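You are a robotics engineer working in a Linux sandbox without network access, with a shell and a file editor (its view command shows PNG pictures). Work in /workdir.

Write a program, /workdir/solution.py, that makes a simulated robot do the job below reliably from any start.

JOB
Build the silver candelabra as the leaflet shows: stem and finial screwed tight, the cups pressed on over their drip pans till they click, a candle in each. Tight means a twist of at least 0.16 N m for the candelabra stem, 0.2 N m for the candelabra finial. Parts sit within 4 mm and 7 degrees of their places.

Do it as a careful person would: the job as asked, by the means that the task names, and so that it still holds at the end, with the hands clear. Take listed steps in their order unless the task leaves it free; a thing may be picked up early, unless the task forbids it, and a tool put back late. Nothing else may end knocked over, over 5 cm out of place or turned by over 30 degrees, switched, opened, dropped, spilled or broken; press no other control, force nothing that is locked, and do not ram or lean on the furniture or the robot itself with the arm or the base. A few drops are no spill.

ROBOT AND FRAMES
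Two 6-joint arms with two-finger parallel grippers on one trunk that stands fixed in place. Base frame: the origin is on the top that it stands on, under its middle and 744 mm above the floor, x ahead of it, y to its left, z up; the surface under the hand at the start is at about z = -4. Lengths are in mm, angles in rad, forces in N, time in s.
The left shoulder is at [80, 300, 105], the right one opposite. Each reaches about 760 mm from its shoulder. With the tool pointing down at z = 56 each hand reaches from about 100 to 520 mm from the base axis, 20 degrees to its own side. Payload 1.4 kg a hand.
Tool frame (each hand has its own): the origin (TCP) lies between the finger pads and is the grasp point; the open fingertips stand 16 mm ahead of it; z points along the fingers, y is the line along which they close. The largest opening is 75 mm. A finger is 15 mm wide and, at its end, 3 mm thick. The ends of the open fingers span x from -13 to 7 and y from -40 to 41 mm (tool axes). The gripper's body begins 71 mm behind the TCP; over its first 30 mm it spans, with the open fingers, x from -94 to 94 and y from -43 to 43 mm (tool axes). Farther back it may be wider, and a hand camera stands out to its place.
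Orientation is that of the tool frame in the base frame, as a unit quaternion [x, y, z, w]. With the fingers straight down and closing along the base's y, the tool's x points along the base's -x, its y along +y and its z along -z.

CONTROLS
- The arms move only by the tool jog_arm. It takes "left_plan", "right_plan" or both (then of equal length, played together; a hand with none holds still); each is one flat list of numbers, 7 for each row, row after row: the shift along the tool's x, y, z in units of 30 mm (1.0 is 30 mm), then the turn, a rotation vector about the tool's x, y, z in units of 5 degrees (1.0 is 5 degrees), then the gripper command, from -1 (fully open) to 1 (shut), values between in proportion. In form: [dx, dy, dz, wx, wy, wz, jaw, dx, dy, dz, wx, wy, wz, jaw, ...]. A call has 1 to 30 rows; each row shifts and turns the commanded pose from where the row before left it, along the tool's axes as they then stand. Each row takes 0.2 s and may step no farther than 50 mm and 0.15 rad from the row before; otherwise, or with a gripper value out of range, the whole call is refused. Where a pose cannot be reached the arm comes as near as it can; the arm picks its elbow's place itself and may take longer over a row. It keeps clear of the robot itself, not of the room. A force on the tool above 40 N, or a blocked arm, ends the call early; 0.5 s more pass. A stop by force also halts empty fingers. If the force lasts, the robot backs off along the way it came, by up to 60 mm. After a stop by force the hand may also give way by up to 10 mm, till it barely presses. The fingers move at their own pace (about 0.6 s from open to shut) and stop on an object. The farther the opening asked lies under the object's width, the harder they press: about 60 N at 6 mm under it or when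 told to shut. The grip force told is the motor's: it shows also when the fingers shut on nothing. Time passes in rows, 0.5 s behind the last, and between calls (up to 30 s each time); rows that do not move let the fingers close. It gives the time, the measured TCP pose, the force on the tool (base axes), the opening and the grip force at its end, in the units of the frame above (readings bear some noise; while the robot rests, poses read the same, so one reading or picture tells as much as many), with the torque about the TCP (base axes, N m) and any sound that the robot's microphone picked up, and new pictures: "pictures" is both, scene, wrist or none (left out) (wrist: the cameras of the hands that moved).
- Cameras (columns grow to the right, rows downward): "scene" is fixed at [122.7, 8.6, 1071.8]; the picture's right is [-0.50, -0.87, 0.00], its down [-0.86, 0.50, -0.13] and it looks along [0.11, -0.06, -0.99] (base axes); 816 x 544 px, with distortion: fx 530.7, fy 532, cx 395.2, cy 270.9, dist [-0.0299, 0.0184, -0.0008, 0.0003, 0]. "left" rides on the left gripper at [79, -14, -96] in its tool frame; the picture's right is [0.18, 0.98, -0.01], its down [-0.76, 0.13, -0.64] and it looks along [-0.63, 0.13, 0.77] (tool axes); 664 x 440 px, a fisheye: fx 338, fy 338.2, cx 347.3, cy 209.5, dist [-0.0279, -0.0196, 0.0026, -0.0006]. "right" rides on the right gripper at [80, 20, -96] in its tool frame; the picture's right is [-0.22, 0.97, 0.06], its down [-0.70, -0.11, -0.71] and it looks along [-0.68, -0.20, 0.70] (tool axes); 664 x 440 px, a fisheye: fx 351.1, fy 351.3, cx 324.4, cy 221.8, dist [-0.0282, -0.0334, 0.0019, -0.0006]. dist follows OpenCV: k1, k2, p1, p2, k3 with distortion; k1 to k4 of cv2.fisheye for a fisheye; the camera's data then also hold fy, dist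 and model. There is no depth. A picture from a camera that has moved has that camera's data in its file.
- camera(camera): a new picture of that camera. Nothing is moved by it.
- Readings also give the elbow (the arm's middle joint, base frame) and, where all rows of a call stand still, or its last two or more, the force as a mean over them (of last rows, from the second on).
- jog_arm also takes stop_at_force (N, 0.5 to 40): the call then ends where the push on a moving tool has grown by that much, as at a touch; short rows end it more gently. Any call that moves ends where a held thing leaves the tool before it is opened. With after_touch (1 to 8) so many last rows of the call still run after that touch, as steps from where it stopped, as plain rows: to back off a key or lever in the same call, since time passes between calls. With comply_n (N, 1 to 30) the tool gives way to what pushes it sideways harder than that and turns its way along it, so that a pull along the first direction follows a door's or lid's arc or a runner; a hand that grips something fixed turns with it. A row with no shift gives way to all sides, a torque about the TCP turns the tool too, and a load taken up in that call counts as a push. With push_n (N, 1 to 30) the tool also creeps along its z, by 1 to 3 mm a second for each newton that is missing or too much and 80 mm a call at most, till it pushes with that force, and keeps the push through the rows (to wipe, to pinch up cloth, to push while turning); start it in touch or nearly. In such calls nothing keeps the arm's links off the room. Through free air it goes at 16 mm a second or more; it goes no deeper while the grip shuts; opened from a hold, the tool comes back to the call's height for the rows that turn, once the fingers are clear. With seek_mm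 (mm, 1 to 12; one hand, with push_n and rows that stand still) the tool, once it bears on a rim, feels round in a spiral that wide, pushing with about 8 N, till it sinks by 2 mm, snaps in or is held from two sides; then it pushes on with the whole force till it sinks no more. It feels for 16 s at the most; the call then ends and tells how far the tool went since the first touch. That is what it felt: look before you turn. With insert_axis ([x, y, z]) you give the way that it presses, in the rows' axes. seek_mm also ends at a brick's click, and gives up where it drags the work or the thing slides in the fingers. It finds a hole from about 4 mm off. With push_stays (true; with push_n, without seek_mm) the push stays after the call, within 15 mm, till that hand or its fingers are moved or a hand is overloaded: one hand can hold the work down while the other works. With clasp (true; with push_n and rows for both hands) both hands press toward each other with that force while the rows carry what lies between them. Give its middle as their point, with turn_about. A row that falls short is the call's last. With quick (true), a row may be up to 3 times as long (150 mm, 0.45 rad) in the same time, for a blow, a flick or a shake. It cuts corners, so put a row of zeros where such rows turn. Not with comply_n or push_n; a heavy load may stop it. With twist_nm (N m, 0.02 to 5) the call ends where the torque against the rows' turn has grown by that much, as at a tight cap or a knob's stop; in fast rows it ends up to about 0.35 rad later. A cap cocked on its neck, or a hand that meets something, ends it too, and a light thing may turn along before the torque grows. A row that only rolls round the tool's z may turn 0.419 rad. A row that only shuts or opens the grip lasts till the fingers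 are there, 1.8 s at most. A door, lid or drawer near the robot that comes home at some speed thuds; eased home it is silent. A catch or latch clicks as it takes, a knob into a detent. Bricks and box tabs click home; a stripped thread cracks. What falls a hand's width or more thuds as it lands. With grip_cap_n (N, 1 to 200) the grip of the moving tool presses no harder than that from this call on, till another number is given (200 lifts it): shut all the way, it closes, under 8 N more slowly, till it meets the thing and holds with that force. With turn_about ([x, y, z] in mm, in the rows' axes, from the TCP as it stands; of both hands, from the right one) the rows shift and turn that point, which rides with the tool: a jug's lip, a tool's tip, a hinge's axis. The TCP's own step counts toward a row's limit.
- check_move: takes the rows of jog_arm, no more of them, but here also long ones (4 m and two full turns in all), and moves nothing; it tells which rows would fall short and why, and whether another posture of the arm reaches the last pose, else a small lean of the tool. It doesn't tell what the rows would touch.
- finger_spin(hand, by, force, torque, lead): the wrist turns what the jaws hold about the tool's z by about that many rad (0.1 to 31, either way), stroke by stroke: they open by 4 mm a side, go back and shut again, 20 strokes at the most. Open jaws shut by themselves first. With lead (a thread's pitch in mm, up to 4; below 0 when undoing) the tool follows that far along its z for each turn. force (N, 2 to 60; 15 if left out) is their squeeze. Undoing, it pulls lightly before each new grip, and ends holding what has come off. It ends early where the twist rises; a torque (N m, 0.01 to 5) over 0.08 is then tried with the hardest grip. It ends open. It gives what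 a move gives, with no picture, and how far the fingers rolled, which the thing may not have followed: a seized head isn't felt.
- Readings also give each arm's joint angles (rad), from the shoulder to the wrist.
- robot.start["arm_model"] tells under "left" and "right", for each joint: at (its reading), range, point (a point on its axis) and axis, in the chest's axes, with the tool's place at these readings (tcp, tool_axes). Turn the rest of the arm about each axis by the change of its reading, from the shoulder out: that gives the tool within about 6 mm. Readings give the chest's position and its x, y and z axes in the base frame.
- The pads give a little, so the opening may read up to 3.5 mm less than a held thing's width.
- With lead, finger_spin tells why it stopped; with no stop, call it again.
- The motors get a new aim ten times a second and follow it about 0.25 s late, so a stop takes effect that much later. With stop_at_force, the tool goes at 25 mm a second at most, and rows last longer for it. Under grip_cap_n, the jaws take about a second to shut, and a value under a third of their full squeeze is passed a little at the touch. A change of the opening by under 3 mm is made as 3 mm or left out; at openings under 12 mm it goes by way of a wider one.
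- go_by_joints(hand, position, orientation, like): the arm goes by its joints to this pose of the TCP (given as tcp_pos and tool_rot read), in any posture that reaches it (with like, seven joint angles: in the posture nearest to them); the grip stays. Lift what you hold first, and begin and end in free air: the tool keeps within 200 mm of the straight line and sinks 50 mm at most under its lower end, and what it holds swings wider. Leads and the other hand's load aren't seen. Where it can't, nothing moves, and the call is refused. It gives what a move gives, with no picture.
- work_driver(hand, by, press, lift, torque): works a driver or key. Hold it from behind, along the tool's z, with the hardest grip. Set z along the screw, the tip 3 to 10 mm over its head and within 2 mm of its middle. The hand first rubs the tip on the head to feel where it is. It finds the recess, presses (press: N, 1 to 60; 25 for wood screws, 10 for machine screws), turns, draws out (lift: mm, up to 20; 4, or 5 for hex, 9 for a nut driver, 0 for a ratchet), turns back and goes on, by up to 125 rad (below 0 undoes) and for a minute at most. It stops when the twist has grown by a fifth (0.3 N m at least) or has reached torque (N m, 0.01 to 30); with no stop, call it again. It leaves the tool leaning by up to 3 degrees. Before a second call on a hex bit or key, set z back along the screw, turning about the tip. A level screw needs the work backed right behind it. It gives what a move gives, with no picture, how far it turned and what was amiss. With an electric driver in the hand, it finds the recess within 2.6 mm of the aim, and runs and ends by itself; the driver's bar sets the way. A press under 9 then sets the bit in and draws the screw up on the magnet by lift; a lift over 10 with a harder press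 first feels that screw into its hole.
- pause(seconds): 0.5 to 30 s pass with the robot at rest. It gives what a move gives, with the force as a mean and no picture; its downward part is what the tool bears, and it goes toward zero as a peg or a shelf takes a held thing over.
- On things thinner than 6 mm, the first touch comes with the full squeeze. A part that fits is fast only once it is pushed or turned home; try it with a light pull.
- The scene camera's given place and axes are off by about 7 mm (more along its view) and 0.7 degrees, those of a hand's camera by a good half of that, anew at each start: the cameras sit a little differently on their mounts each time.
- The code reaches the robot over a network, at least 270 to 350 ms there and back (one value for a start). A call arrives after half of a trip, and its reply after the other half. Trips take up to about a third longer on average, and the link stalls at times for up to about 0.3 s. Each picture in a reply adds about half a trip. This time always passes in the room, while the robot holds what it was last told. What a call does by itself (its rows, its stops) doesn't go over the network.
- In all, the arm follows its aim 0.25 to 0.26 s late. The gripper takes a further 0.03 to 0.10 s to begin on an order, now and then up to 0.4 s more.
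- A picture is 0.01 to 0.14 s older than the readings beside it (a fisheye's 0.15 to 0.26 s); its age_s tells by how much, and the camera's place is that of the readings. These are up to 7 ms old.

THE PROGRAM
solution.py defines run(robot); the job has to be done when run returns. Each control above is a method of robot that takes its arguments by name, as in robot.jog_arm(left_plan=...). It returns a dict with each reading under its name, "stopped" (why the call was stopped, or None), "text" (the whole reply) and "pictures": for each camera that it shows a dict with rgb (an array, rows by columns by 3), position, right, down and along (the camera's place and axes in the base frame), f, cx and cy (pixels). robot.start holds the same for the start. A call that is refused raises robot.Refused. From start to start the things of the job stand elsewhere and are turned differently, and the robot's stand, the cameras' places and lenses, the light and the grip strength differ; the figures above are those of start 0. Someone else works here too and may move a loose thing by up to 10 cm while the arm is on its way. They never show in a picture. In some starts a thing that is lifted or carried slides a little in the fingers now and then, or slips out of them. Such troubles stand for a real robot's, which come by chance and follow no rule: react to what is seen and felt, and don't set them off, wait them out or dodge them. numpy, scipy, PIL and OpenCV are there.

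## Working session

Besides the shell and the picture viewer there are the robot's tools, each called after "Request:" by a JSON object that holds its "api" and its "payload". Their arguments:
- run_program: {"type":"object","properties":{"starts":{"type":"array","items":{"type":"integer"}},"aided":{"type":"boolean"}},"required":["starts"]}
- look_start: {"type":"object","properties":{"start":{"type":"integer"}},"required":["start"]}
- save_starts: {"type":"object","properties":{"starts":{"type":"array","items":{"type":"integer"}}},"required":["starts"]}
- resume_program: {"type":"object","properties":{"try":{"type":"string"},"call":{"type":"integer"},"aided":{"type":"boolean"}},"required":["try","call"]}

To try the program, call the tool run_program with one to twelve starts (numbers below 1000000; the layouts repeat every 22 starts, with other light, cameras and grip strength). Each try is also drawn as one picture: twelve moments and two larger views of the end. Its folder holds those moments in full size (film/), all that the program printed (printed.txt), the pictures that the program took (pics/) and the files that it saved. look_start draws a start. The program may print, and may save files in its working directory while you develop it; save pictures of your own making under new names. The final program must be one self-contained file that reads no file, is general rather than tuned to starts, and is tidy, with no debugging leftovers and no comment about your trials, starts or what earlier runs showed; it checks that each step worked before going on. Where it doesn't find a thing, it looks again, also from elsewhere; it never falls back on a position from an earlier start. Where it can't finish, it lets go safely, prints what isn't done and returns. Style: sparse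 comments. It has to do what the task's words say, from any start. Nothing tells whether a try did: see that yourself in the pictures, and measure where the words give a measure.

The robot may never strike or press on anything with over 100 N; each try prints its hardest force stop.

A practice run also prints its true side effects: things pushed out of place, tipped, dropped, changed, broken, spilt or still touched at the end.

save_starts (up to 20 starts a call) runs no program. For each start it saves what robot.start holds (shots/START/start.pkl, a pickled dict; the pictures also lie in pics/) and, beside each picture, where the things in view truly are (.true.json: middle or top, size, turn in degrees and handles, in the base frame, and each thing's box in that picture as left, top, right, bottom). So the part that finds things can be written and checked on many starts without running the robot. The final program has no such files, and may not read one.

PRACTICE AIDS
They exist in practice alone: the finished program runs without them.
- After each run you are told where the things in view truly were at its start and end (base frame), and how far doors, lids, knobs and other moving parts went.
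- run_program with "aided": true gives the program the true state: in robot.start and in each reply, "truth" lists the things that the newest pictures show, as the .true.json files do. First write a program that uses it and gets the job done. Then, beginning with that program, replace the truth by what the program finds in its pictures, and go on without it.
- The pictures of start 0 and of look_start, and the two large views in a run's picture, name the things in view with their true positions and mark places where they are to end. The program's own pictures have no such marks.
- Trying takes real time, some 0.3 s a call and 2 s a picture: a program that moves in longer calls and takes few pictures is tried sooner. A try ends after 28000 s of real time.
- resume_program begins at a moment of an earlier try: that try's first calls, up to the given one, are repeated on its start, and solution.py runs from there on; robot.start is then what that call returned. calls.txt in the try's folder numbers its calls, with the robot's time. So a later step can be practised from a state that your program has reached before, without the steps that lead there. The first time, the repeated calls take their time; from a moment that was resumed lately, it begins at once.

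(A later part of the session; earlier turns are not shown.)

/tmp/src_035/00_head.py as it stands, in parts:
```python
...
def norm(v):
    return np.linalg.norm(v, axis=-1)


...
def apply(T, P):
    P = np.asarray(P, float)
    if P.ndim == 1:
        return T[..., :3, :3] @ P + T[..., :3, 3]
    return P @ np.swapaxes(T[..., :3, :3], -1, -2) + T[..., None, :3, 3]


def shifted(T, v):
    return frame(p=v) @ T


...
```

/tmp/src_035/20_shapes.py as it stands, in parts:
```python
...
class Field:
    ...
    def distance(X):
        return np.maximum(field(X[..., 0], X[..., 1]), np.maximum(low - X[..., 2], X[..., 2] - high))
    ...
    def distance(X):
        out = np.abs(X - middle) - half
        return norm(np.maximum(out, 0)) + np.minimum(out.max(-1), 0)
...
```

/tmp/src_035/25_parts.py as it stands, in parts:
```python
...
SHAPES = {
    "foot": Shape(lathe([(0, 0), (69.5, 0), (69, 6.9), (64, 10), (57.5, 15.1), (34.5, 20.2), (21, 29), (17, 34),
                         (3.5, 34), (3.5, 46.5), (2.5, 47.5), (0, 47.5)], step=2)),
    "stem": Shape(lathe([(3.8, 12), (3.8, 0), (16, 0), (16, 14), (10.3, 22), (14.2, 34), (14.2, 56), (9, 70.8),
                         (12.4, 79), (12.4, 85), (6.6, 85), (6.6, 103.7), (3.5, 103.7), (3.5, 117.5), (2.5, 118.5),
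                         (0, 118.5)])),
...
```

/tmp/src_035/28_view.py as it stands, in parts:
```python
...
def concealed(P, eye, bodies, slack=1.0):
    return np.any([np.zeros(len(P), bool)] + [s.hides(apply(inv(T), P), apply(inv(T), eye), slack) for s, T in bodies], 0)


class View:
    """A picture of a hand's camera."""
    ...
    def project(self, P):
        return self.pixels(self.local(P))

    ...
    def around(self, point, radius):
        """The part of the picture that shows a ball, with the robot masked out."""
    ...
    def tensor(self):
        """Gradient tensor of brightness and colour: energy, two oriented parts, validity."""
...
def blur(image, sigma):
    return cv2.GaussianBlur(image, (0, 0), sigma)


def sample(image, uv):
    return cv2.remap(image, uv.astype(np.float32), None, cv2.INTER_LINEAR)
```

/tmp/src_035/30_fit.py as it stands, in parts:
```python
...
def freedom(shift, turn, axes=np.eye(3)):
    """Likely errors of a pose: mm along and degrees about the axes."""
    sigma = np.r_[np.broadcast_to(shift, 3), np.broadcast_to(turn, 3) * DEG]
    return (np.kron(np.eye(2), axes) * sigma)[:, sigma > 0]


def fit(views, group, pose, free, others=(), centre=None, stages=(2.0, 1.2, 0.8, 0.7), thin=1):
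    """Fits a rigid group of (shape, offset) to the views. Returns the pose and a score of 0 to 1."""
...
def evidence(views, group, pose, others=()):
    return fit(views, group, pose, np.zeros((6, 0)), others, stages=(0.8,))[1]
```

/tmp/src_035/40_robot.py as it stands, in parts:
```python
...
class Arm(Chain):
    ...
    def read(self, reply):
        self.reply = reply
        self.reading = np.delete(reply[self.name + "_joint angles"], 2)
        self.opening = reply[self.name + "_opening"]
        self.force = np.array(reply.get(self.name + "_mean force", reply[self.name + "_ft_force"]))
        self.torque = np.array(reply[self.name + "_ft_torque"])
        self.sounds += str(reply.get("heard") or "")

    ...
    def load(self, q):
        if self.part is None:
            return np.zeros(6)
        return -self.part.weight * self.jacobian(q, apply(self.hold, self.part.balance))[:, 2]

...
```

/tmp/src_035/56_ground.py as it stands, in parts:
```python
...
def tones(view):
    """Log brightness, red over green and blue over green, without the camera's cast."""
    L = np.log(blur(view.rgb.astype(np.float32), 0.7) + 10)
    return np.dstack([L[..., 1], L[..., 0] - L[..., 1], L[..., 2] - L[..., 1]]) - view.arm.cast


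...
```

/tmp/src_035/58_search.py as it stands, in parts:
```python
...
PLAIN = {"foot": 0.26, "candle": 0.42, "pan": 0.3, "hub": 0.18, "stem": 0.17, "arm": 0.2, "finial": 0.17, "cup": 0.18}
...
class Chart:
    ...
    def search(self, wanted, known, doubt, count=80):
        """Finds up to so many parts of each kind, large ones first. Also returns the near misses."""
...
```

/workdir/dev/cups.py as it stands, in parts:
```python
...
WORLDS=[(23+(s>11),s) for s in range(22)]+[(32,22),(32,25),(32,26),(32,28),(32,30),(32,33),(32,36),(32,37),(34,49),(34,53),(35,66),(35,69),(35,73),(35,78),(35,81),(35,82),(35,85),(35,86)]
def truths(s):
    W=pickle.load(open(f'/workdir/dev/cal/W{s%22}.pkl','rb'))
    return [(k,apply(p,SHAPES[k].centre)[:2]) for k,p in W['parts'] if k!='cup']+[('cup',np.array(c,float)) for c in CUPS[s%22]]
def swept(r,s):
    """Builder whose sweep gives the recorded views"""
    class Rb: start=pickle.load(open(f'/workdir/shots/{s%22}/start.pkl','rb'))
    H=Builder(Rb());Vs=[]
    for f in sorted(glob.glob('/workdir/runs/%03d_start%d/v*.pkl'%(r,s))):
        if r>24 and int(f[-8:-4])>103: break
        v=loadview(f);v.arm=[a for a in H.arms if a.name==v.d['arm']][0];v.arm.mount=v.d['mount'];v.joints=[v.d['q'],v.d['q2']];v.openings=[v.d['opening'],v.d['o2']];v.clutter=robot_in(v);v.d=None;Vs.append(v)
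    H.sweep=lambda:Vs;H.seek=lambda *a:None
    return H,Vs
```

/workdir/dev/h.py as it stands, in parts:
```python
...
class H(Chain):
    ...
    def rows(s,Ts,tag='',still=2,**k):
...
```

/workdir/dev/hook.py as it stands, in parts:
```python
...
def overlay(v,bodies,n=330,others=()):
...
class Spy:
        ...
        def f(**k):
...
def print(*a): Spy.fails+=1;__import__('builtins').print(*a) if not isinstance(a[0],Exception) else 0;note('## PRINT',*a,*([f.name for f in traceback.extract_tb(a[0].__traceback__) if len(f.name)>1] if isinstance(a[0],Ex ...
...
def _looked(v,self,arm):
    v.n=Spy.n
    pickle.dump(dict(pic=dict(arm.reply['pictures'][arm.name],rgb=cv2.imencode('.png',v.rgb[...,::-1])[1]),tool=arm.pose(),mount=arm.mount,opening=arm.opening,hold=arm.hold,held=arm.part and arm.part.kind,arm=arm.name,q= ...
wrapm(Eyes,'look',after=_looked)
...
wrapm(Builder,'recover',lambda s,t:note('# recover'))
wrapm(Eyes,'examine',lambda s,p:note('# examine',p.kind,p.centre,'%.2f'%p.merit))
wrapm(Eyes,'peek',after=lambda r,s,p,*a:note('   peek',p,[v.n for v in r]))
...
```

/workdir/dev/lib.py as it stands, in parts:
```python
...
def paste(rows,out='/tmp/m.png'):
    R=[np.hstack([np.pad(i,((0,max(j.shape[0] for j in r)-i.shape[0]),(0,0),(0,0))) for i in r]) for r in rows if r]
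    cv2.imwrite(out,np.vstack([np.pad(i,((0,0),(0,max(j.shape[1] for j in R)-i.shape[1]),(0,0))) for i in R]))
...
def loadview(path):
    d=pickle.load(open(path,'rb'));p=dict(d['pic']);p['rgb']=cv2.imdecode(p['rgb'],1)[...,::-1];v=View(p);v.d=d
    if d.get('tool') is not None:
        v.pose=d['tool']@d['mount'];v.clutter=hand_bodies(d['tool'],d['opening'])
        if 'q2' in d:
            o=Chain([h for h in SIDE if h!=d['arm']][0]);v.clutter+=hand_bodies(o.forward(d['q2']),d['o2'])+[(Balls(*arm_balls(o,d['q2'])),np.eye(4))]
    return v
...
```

```bash
cat /tmp/bash_jobs.1000/38e619430712/stdout | sed 's/ p[0-9.]*//g' | cut -c1-120; du -sh /workdir/dev/ds
```

```text
0 43 81 h1.7 s1.7 a1.8 a1.7 a1.5 a1.4 f1.3 c1.6 c1.1 c1.1 c1.0
1 44 81 h1.4 s1.4 a1.2 a1.0 a0.9 a0.0 f0.8 c1.5 c1.3 c1.1 c1.3
2 44 81 h1.9 s1.0 a2.0 a1.9 a1.9 a1.4 f1.5 c1.4 c1.4 c1.4 c1.0
3 43 81 h1.6 s1.5 a1.7 a1.5 a1.4 a1.3 f1.8 c1.5 c1.4 c1.3 c1.1
4 43 81 h1.6 s1.2 a2.0 a1.9 a1.8 a1.4 f1.0 c1.3 c1.1 c1.0 c0.8
5 44 81 h2.0 s1.4 a1.6 a1.5 a1.5 a1.2 f1.3 c1.5 c1.4 c1.4 c1.2
6 42 81 h2.3 s1.5 a1.4 a1.3 a1.3 a1.2 f1.3 c1.7 c1.6 c1.6 c1.5
7 41 81 h1.6 s1.2 a1.4 a1.3 a1.3 f1.2 a0.0 c1.4 c1.3 c1.4 c1.3
8 40 81 h2.4 s1.1 a1.8 a1.4 a1.4 a1.3 f1.2 c1.4 c1.4 c1.3 c1.2
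9 40 81 h1.8 s1.3 a1.8 a1.7 a1.3 f1.2 a0.0 c1.3 c1.2 c1.1 c1.0
10 42 81 h2.3 s1.5 a1.6 a1.5 a1.3 a1.1 f1.1 c1.5 c1.2 c1.1 c1.0
11 43 81 h2.0 s1.5 a1.7 a1.3 a1.3 a1.1 f1.8 c1.3 c1.1 c1.1 c1.1
12 40 81 h2.2 s1.4 a1.6 a1.6 a1.4 a1.4 f1.4 c1.5 c1.2 c1.0 c0.7
13 40 81 h1.7 s1.7 a1.6 a1.5 a1.5 a1.4 f1.2 c1.2 c1.2 c1.1 c0.9
14 40 81 h1.4 s1.6 a1.6 a1.5 a1.3 a1.2 f1.2 c1.6 c1.4 c1.3 c1.2
15 40 81 h1.9 s1.4 a1.5 a1.6 a1.7 a1.5 f1.3 c1.6 c1.4 c1.3 c1.3
16 41 81 h2.0 s1.2 a1.6 a1.3 a1.3 a1.2 f1.2 c1.3 c1.3 c1.2 c1.2
17 42 81 h1.5 s1.5 a1.7 a1.5 a1.4 a1.3 f1.7 c1.7 c1.5 c1.3 c1.1
18 42 81 h2.0 s1.6 a1.8 a1.8 a1.6 a1.4 f1.2 c1.6 c1.3 c1.3 c1.3
19 43 81 h1.9 s1.6 a2.0 a1.6 a1.3 a1.3 f1.4 c1.4 c1.3 c1.2 c1.2
20 38 81 h1.6 s1.7 a1.8 a1.2 f1.4 a0.0 a0.0 c1.4 c1.4 c1.4 c1.3
21 38 81 h2.6 s1.5 a1.8 a1.6 a1.3 a1.2 f1.3 c1.3 c1.3 c1.2 c0.9
22 35 81 h2.0 s1.5 a1.7 a1.7 a1.4 a1.4 f1.0 c1.6 c1.1 c1.1 c1.3
25 35 81 h1.3 s1.2 a1.8 a1.5 a0.8 a0.7 f1.3 c1.3 c1.1 c1.2 c0.9
26 31 81 h1.8 s1.4 a1.9 a1.8 a1.8 a1.3 f1.4 c1.4 c1.2 c1.4 c1.1
28 33 81 h2.1 s1.2 a1.5 a0.0 a1.5 a1.3 f1.6 c1.5 c1.3 c1.5 c1.2
30 33 81 h2.3 s1.2 a1.7 a1.1 a1.3 a1.3 f1.2 c1.3 c1.6 c1.3 c1.1
33 33 81 h1.7 s1.4 a1.7 a1.4 a1.3 a1.2 f1.8 c1.5 c1.3 c1.0 c1.4
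36 31 81 h1.4 s1.8 a1.7 a1.6 a1.6 a1.3 f1.5 c1.6 c1.6 c1.4 c1.6
37 33 81 h2.0 s1.5 a1.6 a1.6 a1.7 a1.5 f1.0 c1.4 c1.2 c1.2 c1.5
49 35 81 h1.8 s1.5 a1.9 a0.0 a1.5 a1.3 f1.2 c1.2 c1.3 c1.5 c1.2
53 37 81 h1.8 s1.4 a1.6 a1.7 a1.5 f1.8 a1.4 c1.5 c1.4 c1.3 c1.3
66 35 81 h1.5 s1.4 a1.7 a1.7 a1.3 a1.4 f1.0 c1.4 c1.2 c1.3 c1.3
69 35 81 h1.8 s1.7 a1.7 a1.5 a1.6 a1.4 f1.7 c1.6 c1.6 c1.5 c1.2
73 34 81 h1.6 s1.1 a1.5 a1.3 a0.0 f1.2 a0.7 c1.1 c1.1 c0.8 c1.3
78 34 81 h2.1 s1.2 a1.6 a1.7 a1.3 a1.4 f1.2 c1.4 c1.0 c1.1 c0.0
81 32 81 h1.9 s1.4 a1.7 a1.8 a1.7 a1.5 f1.0 c1.4 c1.0 c1.2 c1.4
82 31 81 h1.9 s1.2 a1.6 a1.3 a1.3 a1.3 f1.2 c1.1 c1.1 c1.1 c1.2
85 31 81 h2.3 s1.5 a1.9 a1.5 a1.5 a1.6 f1.8 c1.4 c1.6 c1.5 c1.2
86 30 81 h1.8 s1.5 a1.8 a1.3 f1.1 a0.0 a0.0 c1.3 c1.4 c1.3 c1.4
4.2G	/workdir/dev/ds
```

```bash
cd /workdir && export OMP_NUM_THREADS=1 && df -h . | tail -1 && grep -A12 '^def balance' src/56_ground.py && cat > dev/df.py <<'E'
exec(open('/workdir/dev/lib.py').read());exec(open('/workdir/dev/cups.py').read())
def views(d):
    o=[]
    for n in d['near']:
        v=View.__new__(View);v.__dict__.update(n);v.clutter,v.edges,v.mask=[],None,v.valid;v.arm=v;o.append(v)
    return o
@functools.cache
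def core(kind):
    sh=SHAPES[kind];X=np.random.default_rng(0).uniform(*(sh.box+[[-8],[8]]),(60000,3));d=sh.distance(X)
    inner=sh.sparse*[.7,.7,1] if kind not in('arm',) else X[d<-1.5][:200]
    return inner,X[(d>6)&(d<9)][:400]
def feats(d):
    sh,pose=SHAPES[d['kind']],d['pose'];Vs=views(d);inner,outer=core(d['kind']);R=[];Wt=[]
    bodies=[(SHAPES[k],p) for k,p in d['others']]
    for v in Vs:
        P=apply(pose,inner);uv=v.project(P[None]);ok=(sample(v.valid,uv)[0]>0)&~concealed(P,v.eye,bodies)
        O=apply(pose,outer);uo=v.project(O[None]);oko=(sample(v.valid,uo)[0]>0)&(norm(uo[0][:,None]-v.project(apply(pose,sh.sparse))).min(1)>4.5*v.f[0]/norm(P[0]-v.eye))
        if ok.sum()<10 or oko.sum()<3: continue
        T=tones(v);L=sample(T,uv)[0][ok];Lo=sample(T,uo)[0][oko];odd=np.float32(v.odd);th=np.float32(v.things);E=v.tensor()[...,0];E=E/(E+3)
        q=np.percentile(L[:,0],[5,50,97]);
        R.append([sample(odd,uv)[0][ok].mean(),sample(odd,uo)[0][oko].mean(),q[2]-q[0],q[2]-q[1],q[2],q[1],L[:,0].std(),sample(th,uv)[0][ok][:,2].mean(),sample(th,uo)[0][oko][:,2].mean(),sample(E,uv)[0][ok].mean(),sample(E,uo)[0][oko].mean(),np.median(Lo[:,0]),np.median(L[:,1]-L[:,2])]);Wt.append(ok.mean())
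    if not R: return None
    ch=np.mean([evidence(Vs,sh,shifted(pose,np.array(e)),bodies) for e in((4,4,0),(-4,4,0),(4,-4,0),(-4,-4,0))])/PLAIN[d['kind']]
    return np.r_[d['m'],ch,d['doubt'],d['maps'][2],sum(Wt),np.average(R,0,Wt)]
NAMES='m chance doubt mapglint seen odd oddout spread hi top med std glint glintout E Eout Lout warm'.split()
if __name__=='__main__':
  out=[]
  for r,s in WORLDS[int(sys.argv[1])::2]:
    D=pickle.load(open(f'/workdir/dev/ds/{s}.pkl','rb'));T=truths(s);lab=[0]*len(D)
    for k,c in T:
        I=[i for i,d in enumerate(D) if d['kind']==k and norm(apply(d['pose'],SHAPES[k].centre)[:2]-c)<26]
        for i in I: lab[i]=-1
        if I: lab[max(I,key=lambda i:D[i]['m'])]=1
    for i,(d,l) in enumerate(zip(D,lab)):
        if l>=0 and (l or d['m']>.45) and (f:=feats(d)) is not None: out.append((s,i,d['kind'],l,f))
  pickle.dump(out,open(f'/tmp/F{sys.argv[1]}.pkl','wb'))
E
time (python3 dev/df.py 0 &  python3 dev/df.py 1; wait)
cat > /tmp/b.py <<'E'
import pickle,numpy as np
np.set_printoptions(precision=2,suppress=True,linewidth=200)
NAMES='m chance doubt mapglint seen odd oddout spread hi top med std glint glintout E Eout Lout warm'.split()
F=sum((pickle.load(open(f'/tmp/F{i}.pkl','rb')) for i in(0,1)),[])
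for kind in('cup','finial','stem','arm','hub','pan'):
    P=np.array([f[4] for f in F if f[2]==kind and f[3]]);N=np.array([f[4] for f in F if f[2]==kind and not f[3] and f[4][0]>.7])
    print(kind,len(P),len(N))
    for j,n in enumerate(NAMES):
        if kind=='cup' or n in('m','odd','oddout','top','hi','E','Eout'): print('  %-9s'%n,np.percentile(P[:,j],[0,3,50,97,100]),np.percentile(N[:,j],[0,10,50,90,100]) if len(N) else '')
E
python3 /tmp/b.py
```

```text
/dev/vda        252G   14G   68G  17% /
def balance(arm, views, table):
    """Takes the camera's colour cast from the dark blue of the trays."""
    P = table_grid(Room.CELL, table)
    ahead = (np.abs(P[..., :2] - [330, 0]) < [190, 560]).all(-1)
    spots = [(tones(view), *from_above(view, P)) for view in views]
    values = np.vstack([sample(image, uv)[ahead & (weight > 0.1)] for image, uv, weight in spots])
    light, red, blue = (values - np.percentile(values, [65, 65, 35], axis=0).diagonal()).T
    trays = values[(blue - red > 0.38) & (-1.3 < light) & (light < -0.3)]
    if len(trays):
        arm.cast += (np.median(trays, axis=0) - [0, -0.13, 0.28]) * [0, 1, 1]


def fit_trays(views, poses):
cup 159 406
  m         [0.67 0.94 1.29 1.6  1.73] [0.7  0.72 0.82 1.02 1.64]
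  chance    [0.22 0.27 0.39 0.56 0.65] [0.12 0.27 0.39 0.5  0.82]
  doubt     [0.   0.   0.   0.   0.18] [0.  0.  0.  0.3 0.4]
  mapglint  [0.54 0.63 0.94 0.99 1.01] [0.05 0.33 0.73 0.95 0.99]
  seen      [3.17 4.   4.98 5.   5.  ] [0.33 2.76 4.91 5.   5.  ]
  odd       [0.51 0.6  0.81 0.94 0.98] [0.02 0.29 0.61 0.74 0.97]
  oddout    [0.02 0.03 0.14 0.52 0.64] [0.09 0.27 0.39 0.51 0.84]
  spread    [0.54 0.66 0.92 1.27 1.34] [0.31 0.51 0.77 0.95 1.44]
  hi        [0.2  0.29 0.45 0.65 0.69] [0.04 0.19 0.31 0.49 0.91]
  top       [4.92 5.02 5.31 5.49 5.52] [4.41 5.   5.42 5.54 5.58]
  med       [4.38 4.46 4.85 5.06 5.13] [3.99 4.52 5.07 5.26 5.44]
  std       [0.16 0.18 0.27 0.38 0.41] [0.1  0.16 0.26 0.31 0.46]
  glint     [0.3  0.51 0.76 0.9  0.94] [0.02 0.19 0.52 0.73 0.84]
  glintout  [0.01 0.02 0.09 0.38 0.5 ] [0.02 0.2  0.38 0.53 0.71]
  E         [0.62 0.65 0.74 0.83 0.85] [0.25 0.38 0.49 0.57 0.73]
  Eout      [0.15 0.18 0.33 0.52 0.56] [0.28 0.36 0.48 0.57 0.68]
  Lout      [4.31 4.45 5.05 5.33 5.43] [4.29 4.59 4.76 5.16 5.44]
  warm      [-0.06 -0.05  0.11  0.22  0.27] [-0.43 -0.28 -0.05  0.13  0.36]
finial 40 74
  m         [0.81 0.98 1.25 1.81 1.82] [0.7  0.73 0.8  0.93 1.03]
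  odd       [0.56 0.58 0.77 0.87 0.89] [0.2  0.51 0.67 0.76 0.9 ]
  oddout    [0.01 0.03 0.14 0.43 0.54] [0.03 0.11 0.39 0.51 0.63]
  hi        [0.3  0.34 0.43 0.55 0.59] [0.1  0.22 0.37 0.59 0.95]
  top       [5.25 5.26 5.39 5.49 5.51] [4.63 5.12 5.33 5.5  5.58]
  E         [0.62 0.66 0.72 0.81 0.81] [0.32 0.4  0.53 0.7  0.77]
  Eout      [0.14 0.17 0.29 0.47 0.48] [0.26 0.35 0.43 0.52 0.66]
stem 40 58
  m         [1.04 1.1  1.43 1.71 1.78] [0.7  0.71 0.77 0.88 1.07]
  odd       [0.48 0.55 0.73 0.85 0.86] [0.05 0.13 0.38 0.59 0.63]
  oddout    [0.04 0.06 0.15 0.36 0.38] [0.03 0.15 0.28 0.47 0.57]
  hi        [0.36 0.37 0.49 0.57 0.61] [0.05 0.09 0.21 0.47 0.85]
  top       [5.24 5.27 5.43 5.53 5.54] [4.71 5.14 5.33 5.49 5.55]
  E         [0.61 0.63 0.69 0.76 0.77] [0.23 0.36 0.48 0.64 0.69]
  Eout      [0.16 0.18 0.32 0.42 0.45] [0.27 0.31 0.4  0.5  0.56]
arm 151 33
  m         [0.7  0.97 1.47 1.93 1.99] [0.7  0.71 0.75 0.95 1.01]
  odd       [0.36 0.5  0.69 0.87 0.97] [0.3  0.37 0.48 0.74 0.79]
  oddout    [0.01 0.02 0.15 0.33 0.35] [0.1  0.14 0.29 0.46 0.68]
  hi        [0.21 0.27 0.34 0.45 0.48] [0.21 0.3  0.43 0.66 0.77]
  top       [5.   5.17 5.31 5.47 5.52] [5.07 5.14 5.25 5.43 5.49]
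  E         [0.44 0.67 0.76 0.81 0.83] [0.31 0.48 0.59 0.77 0.78]
  Eout      [0.15 0.18 0.31 0.43 0.62] [0.23 0.31 0.45 0.62 0.64]
hub 40 6
  m         [1.27 1.37 1.85 2.36 2.55] [0.72 0.72 0.74 0.76 0.77]
  odd       [0.66 0.67 0.82 0.93 0.94] [0.42 0.45 0.56 0.64 0.67]
  oddout    [0.02 0.03 0.11 0.27 0.3 ] [0.3  0.31 0.32 0.36 0.37]
  hi        [0.15 0.18 0.28 0.4  0.45] [0.24 0.27 0.33 0.37 0.38]
  top       [4.89 4.92 5.24 5.43 5.44] [4.96 5.   5.05 5.1  5.13]
  E         [0.58 0.6  0.65 0.73 0.75] [0.4  0.4  0.45 0.49 0.5 ]
  Eout      [0.14 0.16 0.24 0.38 0.4 ] [0.37 0.4  0.43 0.47 0.5 ]
pan 158 55
  m         [1.22 1.28 1.45 1.61 1.68] [0.7  0.71 0.77 0.89 1.43]
  odd       [0.43 0.53 0.69 0.86 0.88] [0.22 0.32 0.42 0.61 0.9 ]
  oddout    [0.04 0.04 0.1  0.2  0.25] [0.05 0.11 0.24 0.39 0.75]
  hi        [0.21 0.26 0.45 0.56 0.64] [0.11 0.25 0.42 0.55 0.62]
  top       [5.28 5.32 5.51 5.57 5.58] [4.69 4.77 4.96 5.26 5.56]
  E         [0.3  0.34 0.4  0.52 0.57] [0.32 0.41 0.54 0.67 0.72]
  Eout      [0.17 0.19 0.28 0.44 0.47] [0.21 0.35 0.43 0.52 0.7 ]
real	1m9.850s
user	2m15.447s
sys	0m1.764s
```

```bash
cd /workdir && export OMP_NUM_THREADS=1 && cat > /tmp/b.py <<'E'
exec(open('/workdir/dev/df.py').read().split("if __name__")[0])
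from scipy.optimize import minimize
F=sum((pickle.load(open(f'/tmp/F{i}.pkl','rb')) for i in(0,1)),[]);F=[f for f in F if f[2]!='pan']
X=np.array([f[4] for f in F]);y=np.array([f[3] for f in F])*2-1.
def lr(c):
    A=np.c_[X[:,[NAMES.index(n) for n in c]],np.ones(len(X))]
    r=minimize(lambda w:np.logaddexp(0,-y*(A@w)).sum()+.01*(w[:-1]**2).sum(),np.zeros(A.shape[1]));return r.fun,r.x,A@r.x
c=['m']
for _ in range(6):
    o=sorted((lr(c+[n])[0],n) for n in NAMES if n not in c);c.append(o[0][1]);f,w,s=lr(c);print(c,'%.1f'%f,w/w[0],'err',(s*y<0).sum(),'next',[(n,round(v)) for v,n in o[1:4]])
f,w,s=lr(c[:4]);s=s/w[0];rows=[]
for sign in(1,-1):
    row=[]
    for i in [i for i in np.argsort(s*sign) if y[i]==sign][:10]:
        print(F[i][:4],'%.2f'%s[i],X[i,[NAMES.index(n) for n in c]],end=' ')
        d=pickle.load(open(f'/workdir/dev/ds/{F[i][0]}.pkl','rb'))[F[i][1]];print(d['pose'][:3,3].round());row.append(overlay(views(d)[0],[(SHAPES[d['kind']],d['pose'])],130))
    rows.append(row)
paste(rows)
E
python3 /tmp/b.py
```

```text
['m', 'E'] 78.7 [ 1.    2.16 -2.47] err 18 next [('glint', 135), ('odd', 141), ('oddout', 149)]
['m', 'E', 'Eout'] 63.4 [ 1.    2.53 -1.29 -2.22] err 13 next [('seen', 67), ('std', 69), ('Lout', 70)]
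['m', 'E', 'Eout', 'spread'] 57.3 [ 1.    2.85 -1.22 -0.41 -2.1 ] err 11 next [('std', 57), ('seen', 58), ('med', 58)]
['m', 'E', 'Eout', 'spread', 'seen'] 53.9 [ 1.    2.68 -0.98 -0.34  0.1  -2.6 ] err 10 next [('med', 55), ('top', 56), ('Lout', 56)]
['m', 'E', 'Eout', 'spread', 'seen', 'doubt'] 52.4 [ 1.    2.76 -0.98 -0.38  0.11 -0.8  -2.64] err 12 next [('med', 53), ('odd', 53), ('top', 53)]
['m', 'E', 'Eout', 'spread', 'seen', 'doubt', 'odd'] 51.5 [ 1.    2.73 -1.02 -0.43  0.11 -0.88  0.33 -2.8 ] err 12 next [('med', 52), ('top', 52), ('Lout', 52)]
(25, 35, 'arm', 1) -0.74 [0.75 0.44 0.39 0.43 5.   0.   0.36] [498.  54.  10.]
(73, 32, 'arm', 1) -0.39 [0.72 0.62 0.34 0.91 5.   0.   0.5 ] [490. -90.   7.]
(25, 37, 'arm', 1) -0.32 [0.7  0.66 0.41 0.77 4.89 0.   0.58] [579. 212.  11.]
(86, 32, 'arm', 1) -0.23 [0.82 0.8  0.62 1.19 4.64 0.1  0.63] [ 691. -643.    6.]
(1, 48, 'finial', 1) -0.12 [0.81 0.68 0.35 0.88 5.   0.   0.71] [ 458. -227.    4.]
(13, 67, 'cup', 1) -0.06 [0.9  0.72 0.49 0.76 4.59 0.   0.54] [ 163. -378.    7.]
(73, 58, 'cup', 1) -0.04 [0.83 0.73 0.46 0.75 5.   0.11 0.78] [ 726. -499.    6.]
(4, 55, 'cup', 1) 0.03 [1.08 0.67 0.37 0.98 4.48 0.   0.93] [ 307. -484.    6.]
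(17, 56, 'cup', 1) 0.04 [1.1  0.7  0.39 1.16 4.26 0.   0.91] [ 444. -656.    7.]
(25, 57, 'cup', 1) 0.06 [0.94 0.77 0.45 1.05 4.15 0.   0.79] [ 160. -327.   18.]
(33, 63, 'cup', 0) 0.59 [1.64 0.67 0.37 1.03 5.   0.3  0.93] [321. 404.  44.]
(9, 74, 'cup', 0) 0.13 [1.3  0.67 0.34 1.43 2.19 0.   0.57] [406.  29.  29.]
(22, 37, 'arm', 0) 0.08 [0.96 0.71 0.36 0.89 3.48 0.   0.42] [227. 132.  10.]
(85, 52, 'finial', 0) 0.07 [1.03 0.74 0.48 0.94 5.   0.   0.77] [   5. -592.    6.]
(49, 67, 'cup', 0) -0.01 [1.16 0.65 0.59 0.49 1.86 0.   0.75] [135. 232.   9.]
(15, 48, 'finial', 0) -0.02 [0.86 0.69 0.33 0.85 4.98 0.   0.68] [ 616. -421.    8.]
(8, 50, 'finial', 0) -0.04 [0.83 0.7  0.37 0.78 4.98 0.   0.65] [ 213. -258.   11.]
(86, 76, 'cup', 0) -0.06 [1.34 0.5  0.41 0.57 5.   0.   0.79] [ 611. -216.   26.]
(69, 26, 'stem', 0) -0.07 [0.74 0.69 0.34 0.62 4.98 0.   0.57] [560. 130.  12.]
(69, 52, 'finial', 0) -0.09 [0.86 0.72 0.4  1.03 5.   0.   0.69] [ 510. -438.    8.]
```

View /tmp/m.png

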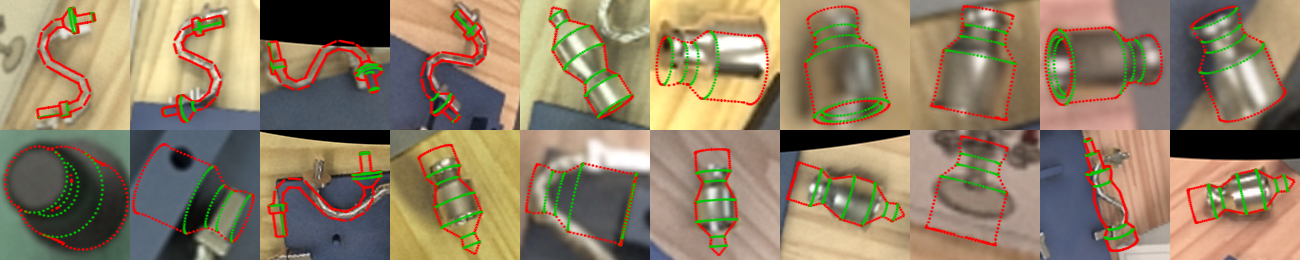

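```bash
cd /workdir && export OMP_NUM_THREADS=1 && cat > /tmp/b.py <<'E'
exec(open('/workdir/dev/df.py').read().split("if __name__")[0])
import re
out=[]
for r,s in [w for w in WORLDS if w[0]>30][int(sys.argv[1])::2]:
    d='/workdir/runs/%03d_start%d/'%(r,s);L=open(d+'log.txt').read().split('\n')
    for i,l in enumerate(L):
        if '# examine' in l:
            j=next(j for j in range(i,len(L)) if 'peek' in L[j]);ns=eval(L[j][L[j].rindex('['):]);kind=l.split()[4];c=np.array([float(x) for x in re.search(r'\[(.*)\]',l)[1].split()])
            if not ns or kind in('pan','candle'): continue
            Vs=[loadview(d+'v%04d.pkl'%n) for n in ns];sh=SHAPES[kind];pose=min((p for k,p,_ in Vs[0].d['parts'] if k==kind),key=lambda p:norm(apply(p,sh.centre)-c))
            Vs=[v.around(c,sh.radius+35) for v in Vs];pose,sc=fit(Vs,sh,pose,freedom(3,7),stages=(2,1.2,.9,.8),thin=2);R=[]
            for v in Vs:
                uv=v.project(apply(pose,sh.sparse*(1 if kind=='arm' else [.7,.7,1]))[None]);ok=sample(v.valid,uv)[0]>0;E=v.tensor()[...,0];E=E/(E+3);G=np.log(blur(v.rgb[...,1].astype(np.float32),.7)+10)
                if ok.sum()>9: R.append([norm(v.eye-c),sample(E,uv)[0][ok].mean(),np.median(E[v.valid>0]),*np.percentile(sample(G,uv)[0][ok],[50,97])])
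            print(s,kind,c.round(),'GONE' if 'gone' in L[j+1] else 'ok  ','%.2f'%(sc/PLAIN[kind]),np.mean(R,0))
E
(python3 /tmp/b.py 0 > /tmp/o1 &  python3 /tmp/b.py 1 > /tmp/o2; wait); cat /tmp/o1 /tmp/o2 | sort -k2,2 -k1,1n
cat > /tmp/b.py <<'E'
exec(open('/workdir/dev/df.py').read().split("if __name__")[0])
F=sum((pickle.load(open(f'/tmp/F{i}.pkl','rb')) for i in(0,1)),[]);print(NAMES)
for f in F:
    if f[2]=='cup' and not f[3] and f[4][0]>1.15: print(f[:2],f[4])
E
python3 /tmp/b.py
```

```text
22 arm [618. 264.   9.] ok   0.93 [207.79   0.7    0.15   4.88   5.29]
25 arm [568. 188.  15.] ok   1.13 [207.12   0.65   0.1    4.83   5.23]
30 arm [252. -61.   7.] ok   1.56 [206.6    0.68   0.1    4.84   5.27]
36 arm [163. 287.   6.] ok   1.50 [213.81   0.79   0.2    5.02   5.45]
37 arm [341. 118.  38.] ok   1.45 [205.18   0.69   0.18   4.89   5.44]
66 arm [618. 264.   7.] ok   1.29 [215.16   0.72   0.14   4.83   5.29]
73 arm [ 205. -255.    6.] ok   1.03 [218.53   0.64   0.08   4.97   5.39]
73 arm [200. 169.  18.] ok   1.13 [203.62   0.68   0.06   4.75   5.39]
81 arm [436. 182.  34.] ok   1.14 [217.14   0.65   0.12   4.72   5.25]
81 arm [443. 205.  35.] ok   1.03 [204.98   0.65   0.17   4.67   5.33]
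86 arm [ 639. -658.   13.] ok   1.11 [220.15   0.73   0.18   4.49   5.18]
86 arm [ 640. -661.   13.] ok   1.21 [214.2    0.75   0.21   4.7    5.17]
86 arm [ 644. -660.    6.] ok   1.06 [220.14   0.7    0.19   4.65   5.21]
86 arm [ 644. -661.   11.] ok   1.28 [219.89   0.72   0.21   4.56   5.15]
86 arm [ 651. -665.   13.] ok   1.13 [240.     0.73   0.22   4.68   5.17]
86 arm [ 664. -638.   10.] ok   1.23 [249.11   0.78   0.19   4.71   5.24]
22 cup [ 185. -118.   13.] ok   1.34 [210.04   0.55   0.09   4.8    5.32]
69 cup [ 130. -341.   14.] ok   1.56 [214.7    0.68   0.11   4.65   5.47]
69 cup [ 145. -317.   22.] GONE 0.22 [216.38   0.25   0.07   4.67   4.93]
73 cup [ 335. -443.   22.] ok   1.42 [209.26   0.6    0.08   4.59   5.28]
73 cup [ 577. -502.   11.] ok   1.07 [225.19   0.61   0.11   4.86   5.52]
73 cup [254. 189.  14.] ok   0.82 [212.3    0.37   0.07   4.92   5.2 ]
73 cup [375. 211.  23.] GONE 0.76 [208.09   0.3    0.08   4.91   5.34]
73 cup [454. 221.  24.] GONE 0.60 [201.91   0.27   0.06   4.8    5.21]
78 cup [ 177. -504.    7.] ok   1.48 [205.64   0.63   0.08   5.1    5.57]
78 cup [ 291. -614.   16.] GONE 0.51 [209.88   0.28   0.09   4.75   5.06]
82 cup [ 102. -507.    7.] ok   1.45 [210.12   0.65   0.06   4.9    5.54]
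82 cup [ 228. -339.    5.] ok   1.27 [213.67   0.54   0.07   4.84   5.39]
82 cup [ 329. -680.    8.] ok   1.17 [219.08   0.59   0.09   4.76   5.4 ]
22 finial [157. 283.  12.] ok   1.49 [209.52   0.64   0.16   4.84   5.48]
66 finial [157. 284.  10.] ok   1.92 [205.39   0.54   0.17   4.97   5.58]
81 finial [568. 117.   7.] ok   1.62 [219.37   0.58   0.08   4.95   5.43]
85 finial [496. 147.   6.] ok   1.64 [217.31   0.58   0.11   4.81   5.31]
86 finial [ 320. -506.    9.] ok   1.35 [204.01   0.56   0.12   4.68   5.28]
36 hub [624. 337.   5.] ok   1.55 [249.97   0.53   0.19   4.81   5.21]
86 hub [ 152. -238.    7.] ok   2.30 [208.86   0.45   0.12   4.99   5.3 ]
73 stem [325. -12.  20.] ok   1.41 [205.13   0.52   0.06   4.87   5.53]
85 stem [530.  78.  16.] ok   1.54 [213.95   0.65   0.17   4.96   5.52]
['m', 'chance', 'doubt', 'mapglint', 'seen', 'odd', 'oddout', 'spread', 'hi', 'top', 'med', 'std', 'glint', 'glintout', 'E', 'Eout', 'Lout', 'warm']
(2, 61) [ 1.23  0.44  0.    0.73  0.89  0.55  0.36  0.77  0.22  5.46  5.24  0.27  0.59  0.31  0.54  0.4   4.71 -0.06]
(26, 66) [1.22 0.36 0.   0.96 5.   0.47 0.3  0.57 0.22 5.43 5.21 0.17 0.8  0.43 0.46 0.38 5.24 0.06]
(49, 57) [ 1.21  0.22  0.    0.82  5.    0.53  0.32  0.61  0.37  5.08  4.71  0.17  0.35  0.12  0.48  0.38  4.85 -0.21]
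(49, 67) [ 1.16  0.48  0.    0.32  1.86  0.75  0.44  0.49  0.32  4.48  4.16  0.16  0.1   0.24  0.65  0.59  4.79 -0.24]
(49, 68) [ 1.21  0.22  0.    0.87  4.99  0.56  0.34  0.6   0.37  5.06  4.7   0.17  0.36  0.14  0.47  0.39  4.87 -0.2 ]
(73, 59) [1.43 0.28 0.   0.26 5.   0.21 0.13 1.2  0.52 5.28 4.76 0.45 0.05 0.03 0.4  0.32 5.1  0.01]
(73, 61) [ 1.17  0.23  0.    0.48  4.94  0.4   0.32  1.11  0.55  5.21  4.66  0.38  0.16  0.09  0.51  0.46  4.81 -0.04]
(73, 76) [1.48 0.25 0.   0.42 5.   0.23 0.13 1.2  0.47 5.25 4.77 0.44 0.04 0.02 0.41 0.32 5.1  0.03]
(7, 62) [1.23 0.25 0.   0.33 5.   0.4  0.28 1.08 0.53 5.17 4.64 0.37 0.13 0.07 0.55 0.47 4.82 0.02]
(9, 74) [ 1.3   0.33  0.    0.72  2.19  0.57  0.15  1.43  0.86  5.12  4.26  0.46  0.47  0.13  0.67  0.34  4.52 -0.29]
(15, 58) [1.29 0.28 0.   0.46 4.   0.18 0.56 0.53 0.21 5.08 4.86 0.17 0.22 0.21 0.33 0.38 4.53 0.27]
(15, 76) [1.17 0.3  0.   0.64 0.33 0.54 0.35 0.67 0.14 5.23 5.09 0.26 0.55 0.43 0.51 0.4  4.71 0.01]
(33, 63) [ 1.64  0.45  0.3   0.44  5.    0.93  0.16  1.03  0.63  4.62  3.99  0.32  0.4   0.23  0.67  0.37  5.11 -0.08]
(33, 64) [ 1.21  0.25  0.    0.86  3.8   0.44  0.33  0.84  0.5   5.44  4.94  0.28  0.39  0.29  0.53  0.44  5.11 -0.09]
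(86, 76) [1.34 0.44 0.   0.9  5.   0.79 0.52 0.57 0.23 5.15 4.91 0.17 0.83 0.41 0.5  0.41 5.01 0.09]
```

```bash
cd /workdir && export OMP_NUM_THREADS=1 && cat > /tmp/c.py <<'E'
exec(open('/workdir/dev/df.py').read().split("if __name__")[0])
F=pickle.load(open(f'/tmp/F{sys.argv[1]}.pkl','rb'));s0=None;out=[]
for s,i,kind,l,f in F:
    if s!=s0: D=pickle.load(open(f'/workdir/dev/ds/{s}.pkl','rb'));s0=s
    d=D[i];P=apply(d['pose'],SHAPES[kind].sparse*(1 if kind=='arm' else [.7,.7,1]));R=[];Wt=[];bodies=[(SHAPES[k],p) for k,p in d['others']]
    for v in views(d):
        ok=(sample(v.valid,v.project(P[None]))[0]>0)&~concealed(P,v.eye,bodies)
        if ok.sum()>9:
            uv=v.project(P[None,ok]);E=v.tensor()[...,0];dist=norm(P[0]-v.eye);E=E/(E+(dist/190)**2);L=tones(v)[...,0];m=v.valid>0
            R.append([dist,sample(E,uv).mean(),np.median(E[m]),E[m].mean(),np.percentile(sample(L,uv),97)-np.median(L[m])]);Wt.append(ok.mean())
    out.append((s,i,kind,l,np.r_[f[:5],np.average(R,0,Wt)]))
pickle.dump(out,open(f'/tmp/G{sys.argv[1]}.pkl','wb'))
E
(python3 /tmp/c.py 0 &  python3 /tmp/c.py 1; wait)
cat > /tmp/b.py <<'E'
import pickle,numpy as np
from scipy.optimize import minimize
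np.set_printoptions(precision=2,suppress=True,linewidth=200)
NAMES='m chance doubt mapglint seen dist E Emed Emean shine'.split()
F=sum((pickle.load(open(f'/tmp/G{i}.pkl','rb')) for i in(0,1)),[])
for kind in('cup','finial','stem','arm','hub','pan'):
    P=np.array([f[4] for f in F if f[2]==kind and f[3]]);N=np.array([f[4] for f in F if f[2]==kind and not f[3] and f[4][0]>.7])
    for j,n in enumerate(NAMES):
        if j>4 and kind=='cup' or n in('E','shine'): print(kind,'%-9s'%n,np.percentile(P[:,j],[0,3,50,97,100]),np.percentile(N[:,j],[0,10,50,90,100]) if len(N) else '')
print([f[4] for f in F if f[:2]==(33,63)],[(f[:2],f[4]) for f in F if f[2]=='pan' and not f[3] and f[4][0]>.95])
F=[f for f in F if f[2]!='pan'];X=np.array([f[4] for f in F]);y=np.array([f[3] for f in F])*2-1.;X[:,-1]=np.minimum(X[:,-1],0)
for c in('m E','m E Emed','m E Emean','m E shine','m E Emed shine','m E Emean shine','m E Emean shine doubt seen'):
    A=np.c_[X[:,[NAMES.index(n) for n in c.split()]],np.ones(len(X))]
    r=minimize(lambda w:np.logaddexp(0,-y*(A@w)).sum()+.01*(w[:-1]**2).sum(),np.zeros(A.shape[1]));s=A@r.x/r.x[0];print(c,'%.1f'%r.fun,r.x/r.x[0],np.sort(s[y>0])[:10],np.sort(s[y<0])[-6:])
E
python3 /tmp/b.py
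```

```text
cup dist      [343.65 360.87 410.74 531.75 675.09] [309.55 353.92 394.01 470.84 684.58]
cup E         [0.46 0.55 0.66 0.76 0.79] [0.22 0.32 0.44 0.5  0.65]
cup Emed      [0.05 0.07 0.14 0.27 0.31] [0.03 0.08 0.14 0.2  0.36]
cup Emean     [0.15 0.18 0.27 0.36 0.4 ] [0.15 0.22 0.29 0.34 0.43]
cup shine     [-0.25 -0.15  0.25  0.78  0.85] [-0.55 -0.01  0.44  0.78  0.9 ]
finial E         [0.55 0.58 0.66 0.73 0.75] [0.29 0.33 0.48 0.64 0.7 ]
finial shine     [-0.1   0.04  0.24  0.75  0.81] [-0.09 -0.02  0.24  0.69  0.87]
stem E         [0.5  0.53 0.61 0.68 0.7 ] [0.15 0.25 0.39 0.53 0.59]
stem shine     [0.1  0.16 0.33 0.77 0.82] [0.02 0.08 0.3  0.66 0.79]
arm E         [0.4  0.54 0.75 0.82 0.82] [0.29 0.44 0.54 0.64 0.67]
arm shine     [0.01 0.03 0.37 0.66 0.74] [0.06 0.09 0.24 0.64 0.75]
hub E         [0.52 0.54 0.59 0.66 0.67] [0.34 0.35 0.4  0.45 0.46]
hub shine     [-0.17 -0.15  0.13  0.64  0.7 ] [-0.16 -0.13 -0.07  0.2   0.43]
pan E         [0.27 0.3  0.35 0.42 0.44] [0.28 0.37 0.49 0.56 0.65]
pan shine     [0.28 0.36 0.72 0.9  0.92] [-0.2  -0.01  0.18  0.47  0.81]
[array([  1.64,   0.45,   0.3 ,   0.44,   5.  , 401.14,   0.62,   0.19,   0.34,  -0.5 ])] [((4, 1), array([  1.35,   0.55,   0.  ,   0.64,   5.  , 375.45,   0.33,   0.11,   0.27,   0.81])), ((26, 0), array([  1.43,   0.58,   0.  ,   0.71,   5.  , 401.31,   0.29,   0.1 ,   0.26,   0.75])), ((78, 8), array([  1.14,   0.63,   0.3 ,   0.25,   5.  , 417.68,   0.28,   0.13,   0.31,  -0.13]))]
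m E 98.6 [ 1.    2.07 -2.25] [-0.66 -0.48 -0.42 -0.38 -0.34 -0.31 -0.23 -0.19 -0.18 -0.14] [0.05 0.06 0.12 0.13 0.36 0.69]
m E Emed 93.2 [ 1.    2.2  -1.1  -2.16] [-0.61 -0.42 -0.32 -0.31 -0.28 -0.25 -0.23 -0.21 -0.18 -0.16] [0.04 0.05 0.16 0.16 0.35 0.64]
m E Emean 78.0 [ 1.    2.43 -2.54 -1.76] [-0.5  -0.32 -0.23 -0.22 -0.22 -0.22 -0.21 -0.17 -0.13 -0.07] [-0.02  0.03  0.07  0.19  0.32  0.53]
m E shine 95.7 [ 1.    2.02  0.86 -2.2 ] [-0.64 -0.47 -0.41 -0.41 -0.33 -0.29 -0.22 -0.18 -0.17 -0.13] [0.06 0.07 0.13 0.13 0.27 0.37]
m E Emed shine 90.7 [ 1.    2.13 -1.02  0.8  -2.12] [-0.59 -0.41 -0.34 -0.32 -0.28 -0.25 -0.22 -0.2  -0.17 -0.15] [0.05 0.06 0.16 0.16 0.26 0.36]
m E Emean shine 75.7 [ 1.    2.34 -2.41  0.82 -1.73] [-0.48 -0.32 -0.26 -0.22 -0.21 -0.21 -0.19 -0.17 -0.12 -0.06] [-0.01  0.03  0.08  0.13  0.19  0.33]
m E Emean shine doubt seen 66.9 [ 1.    2.49 -2.22  0.84 -0.43  0.16 -2.59] [-0.45 -0.28 -0.26 -0.25 -0.18 -0.15 -0.13 -0.13 -0.1  -0.06] [-0.01  0.01  0.02  0.03  0.09  0.27]
```

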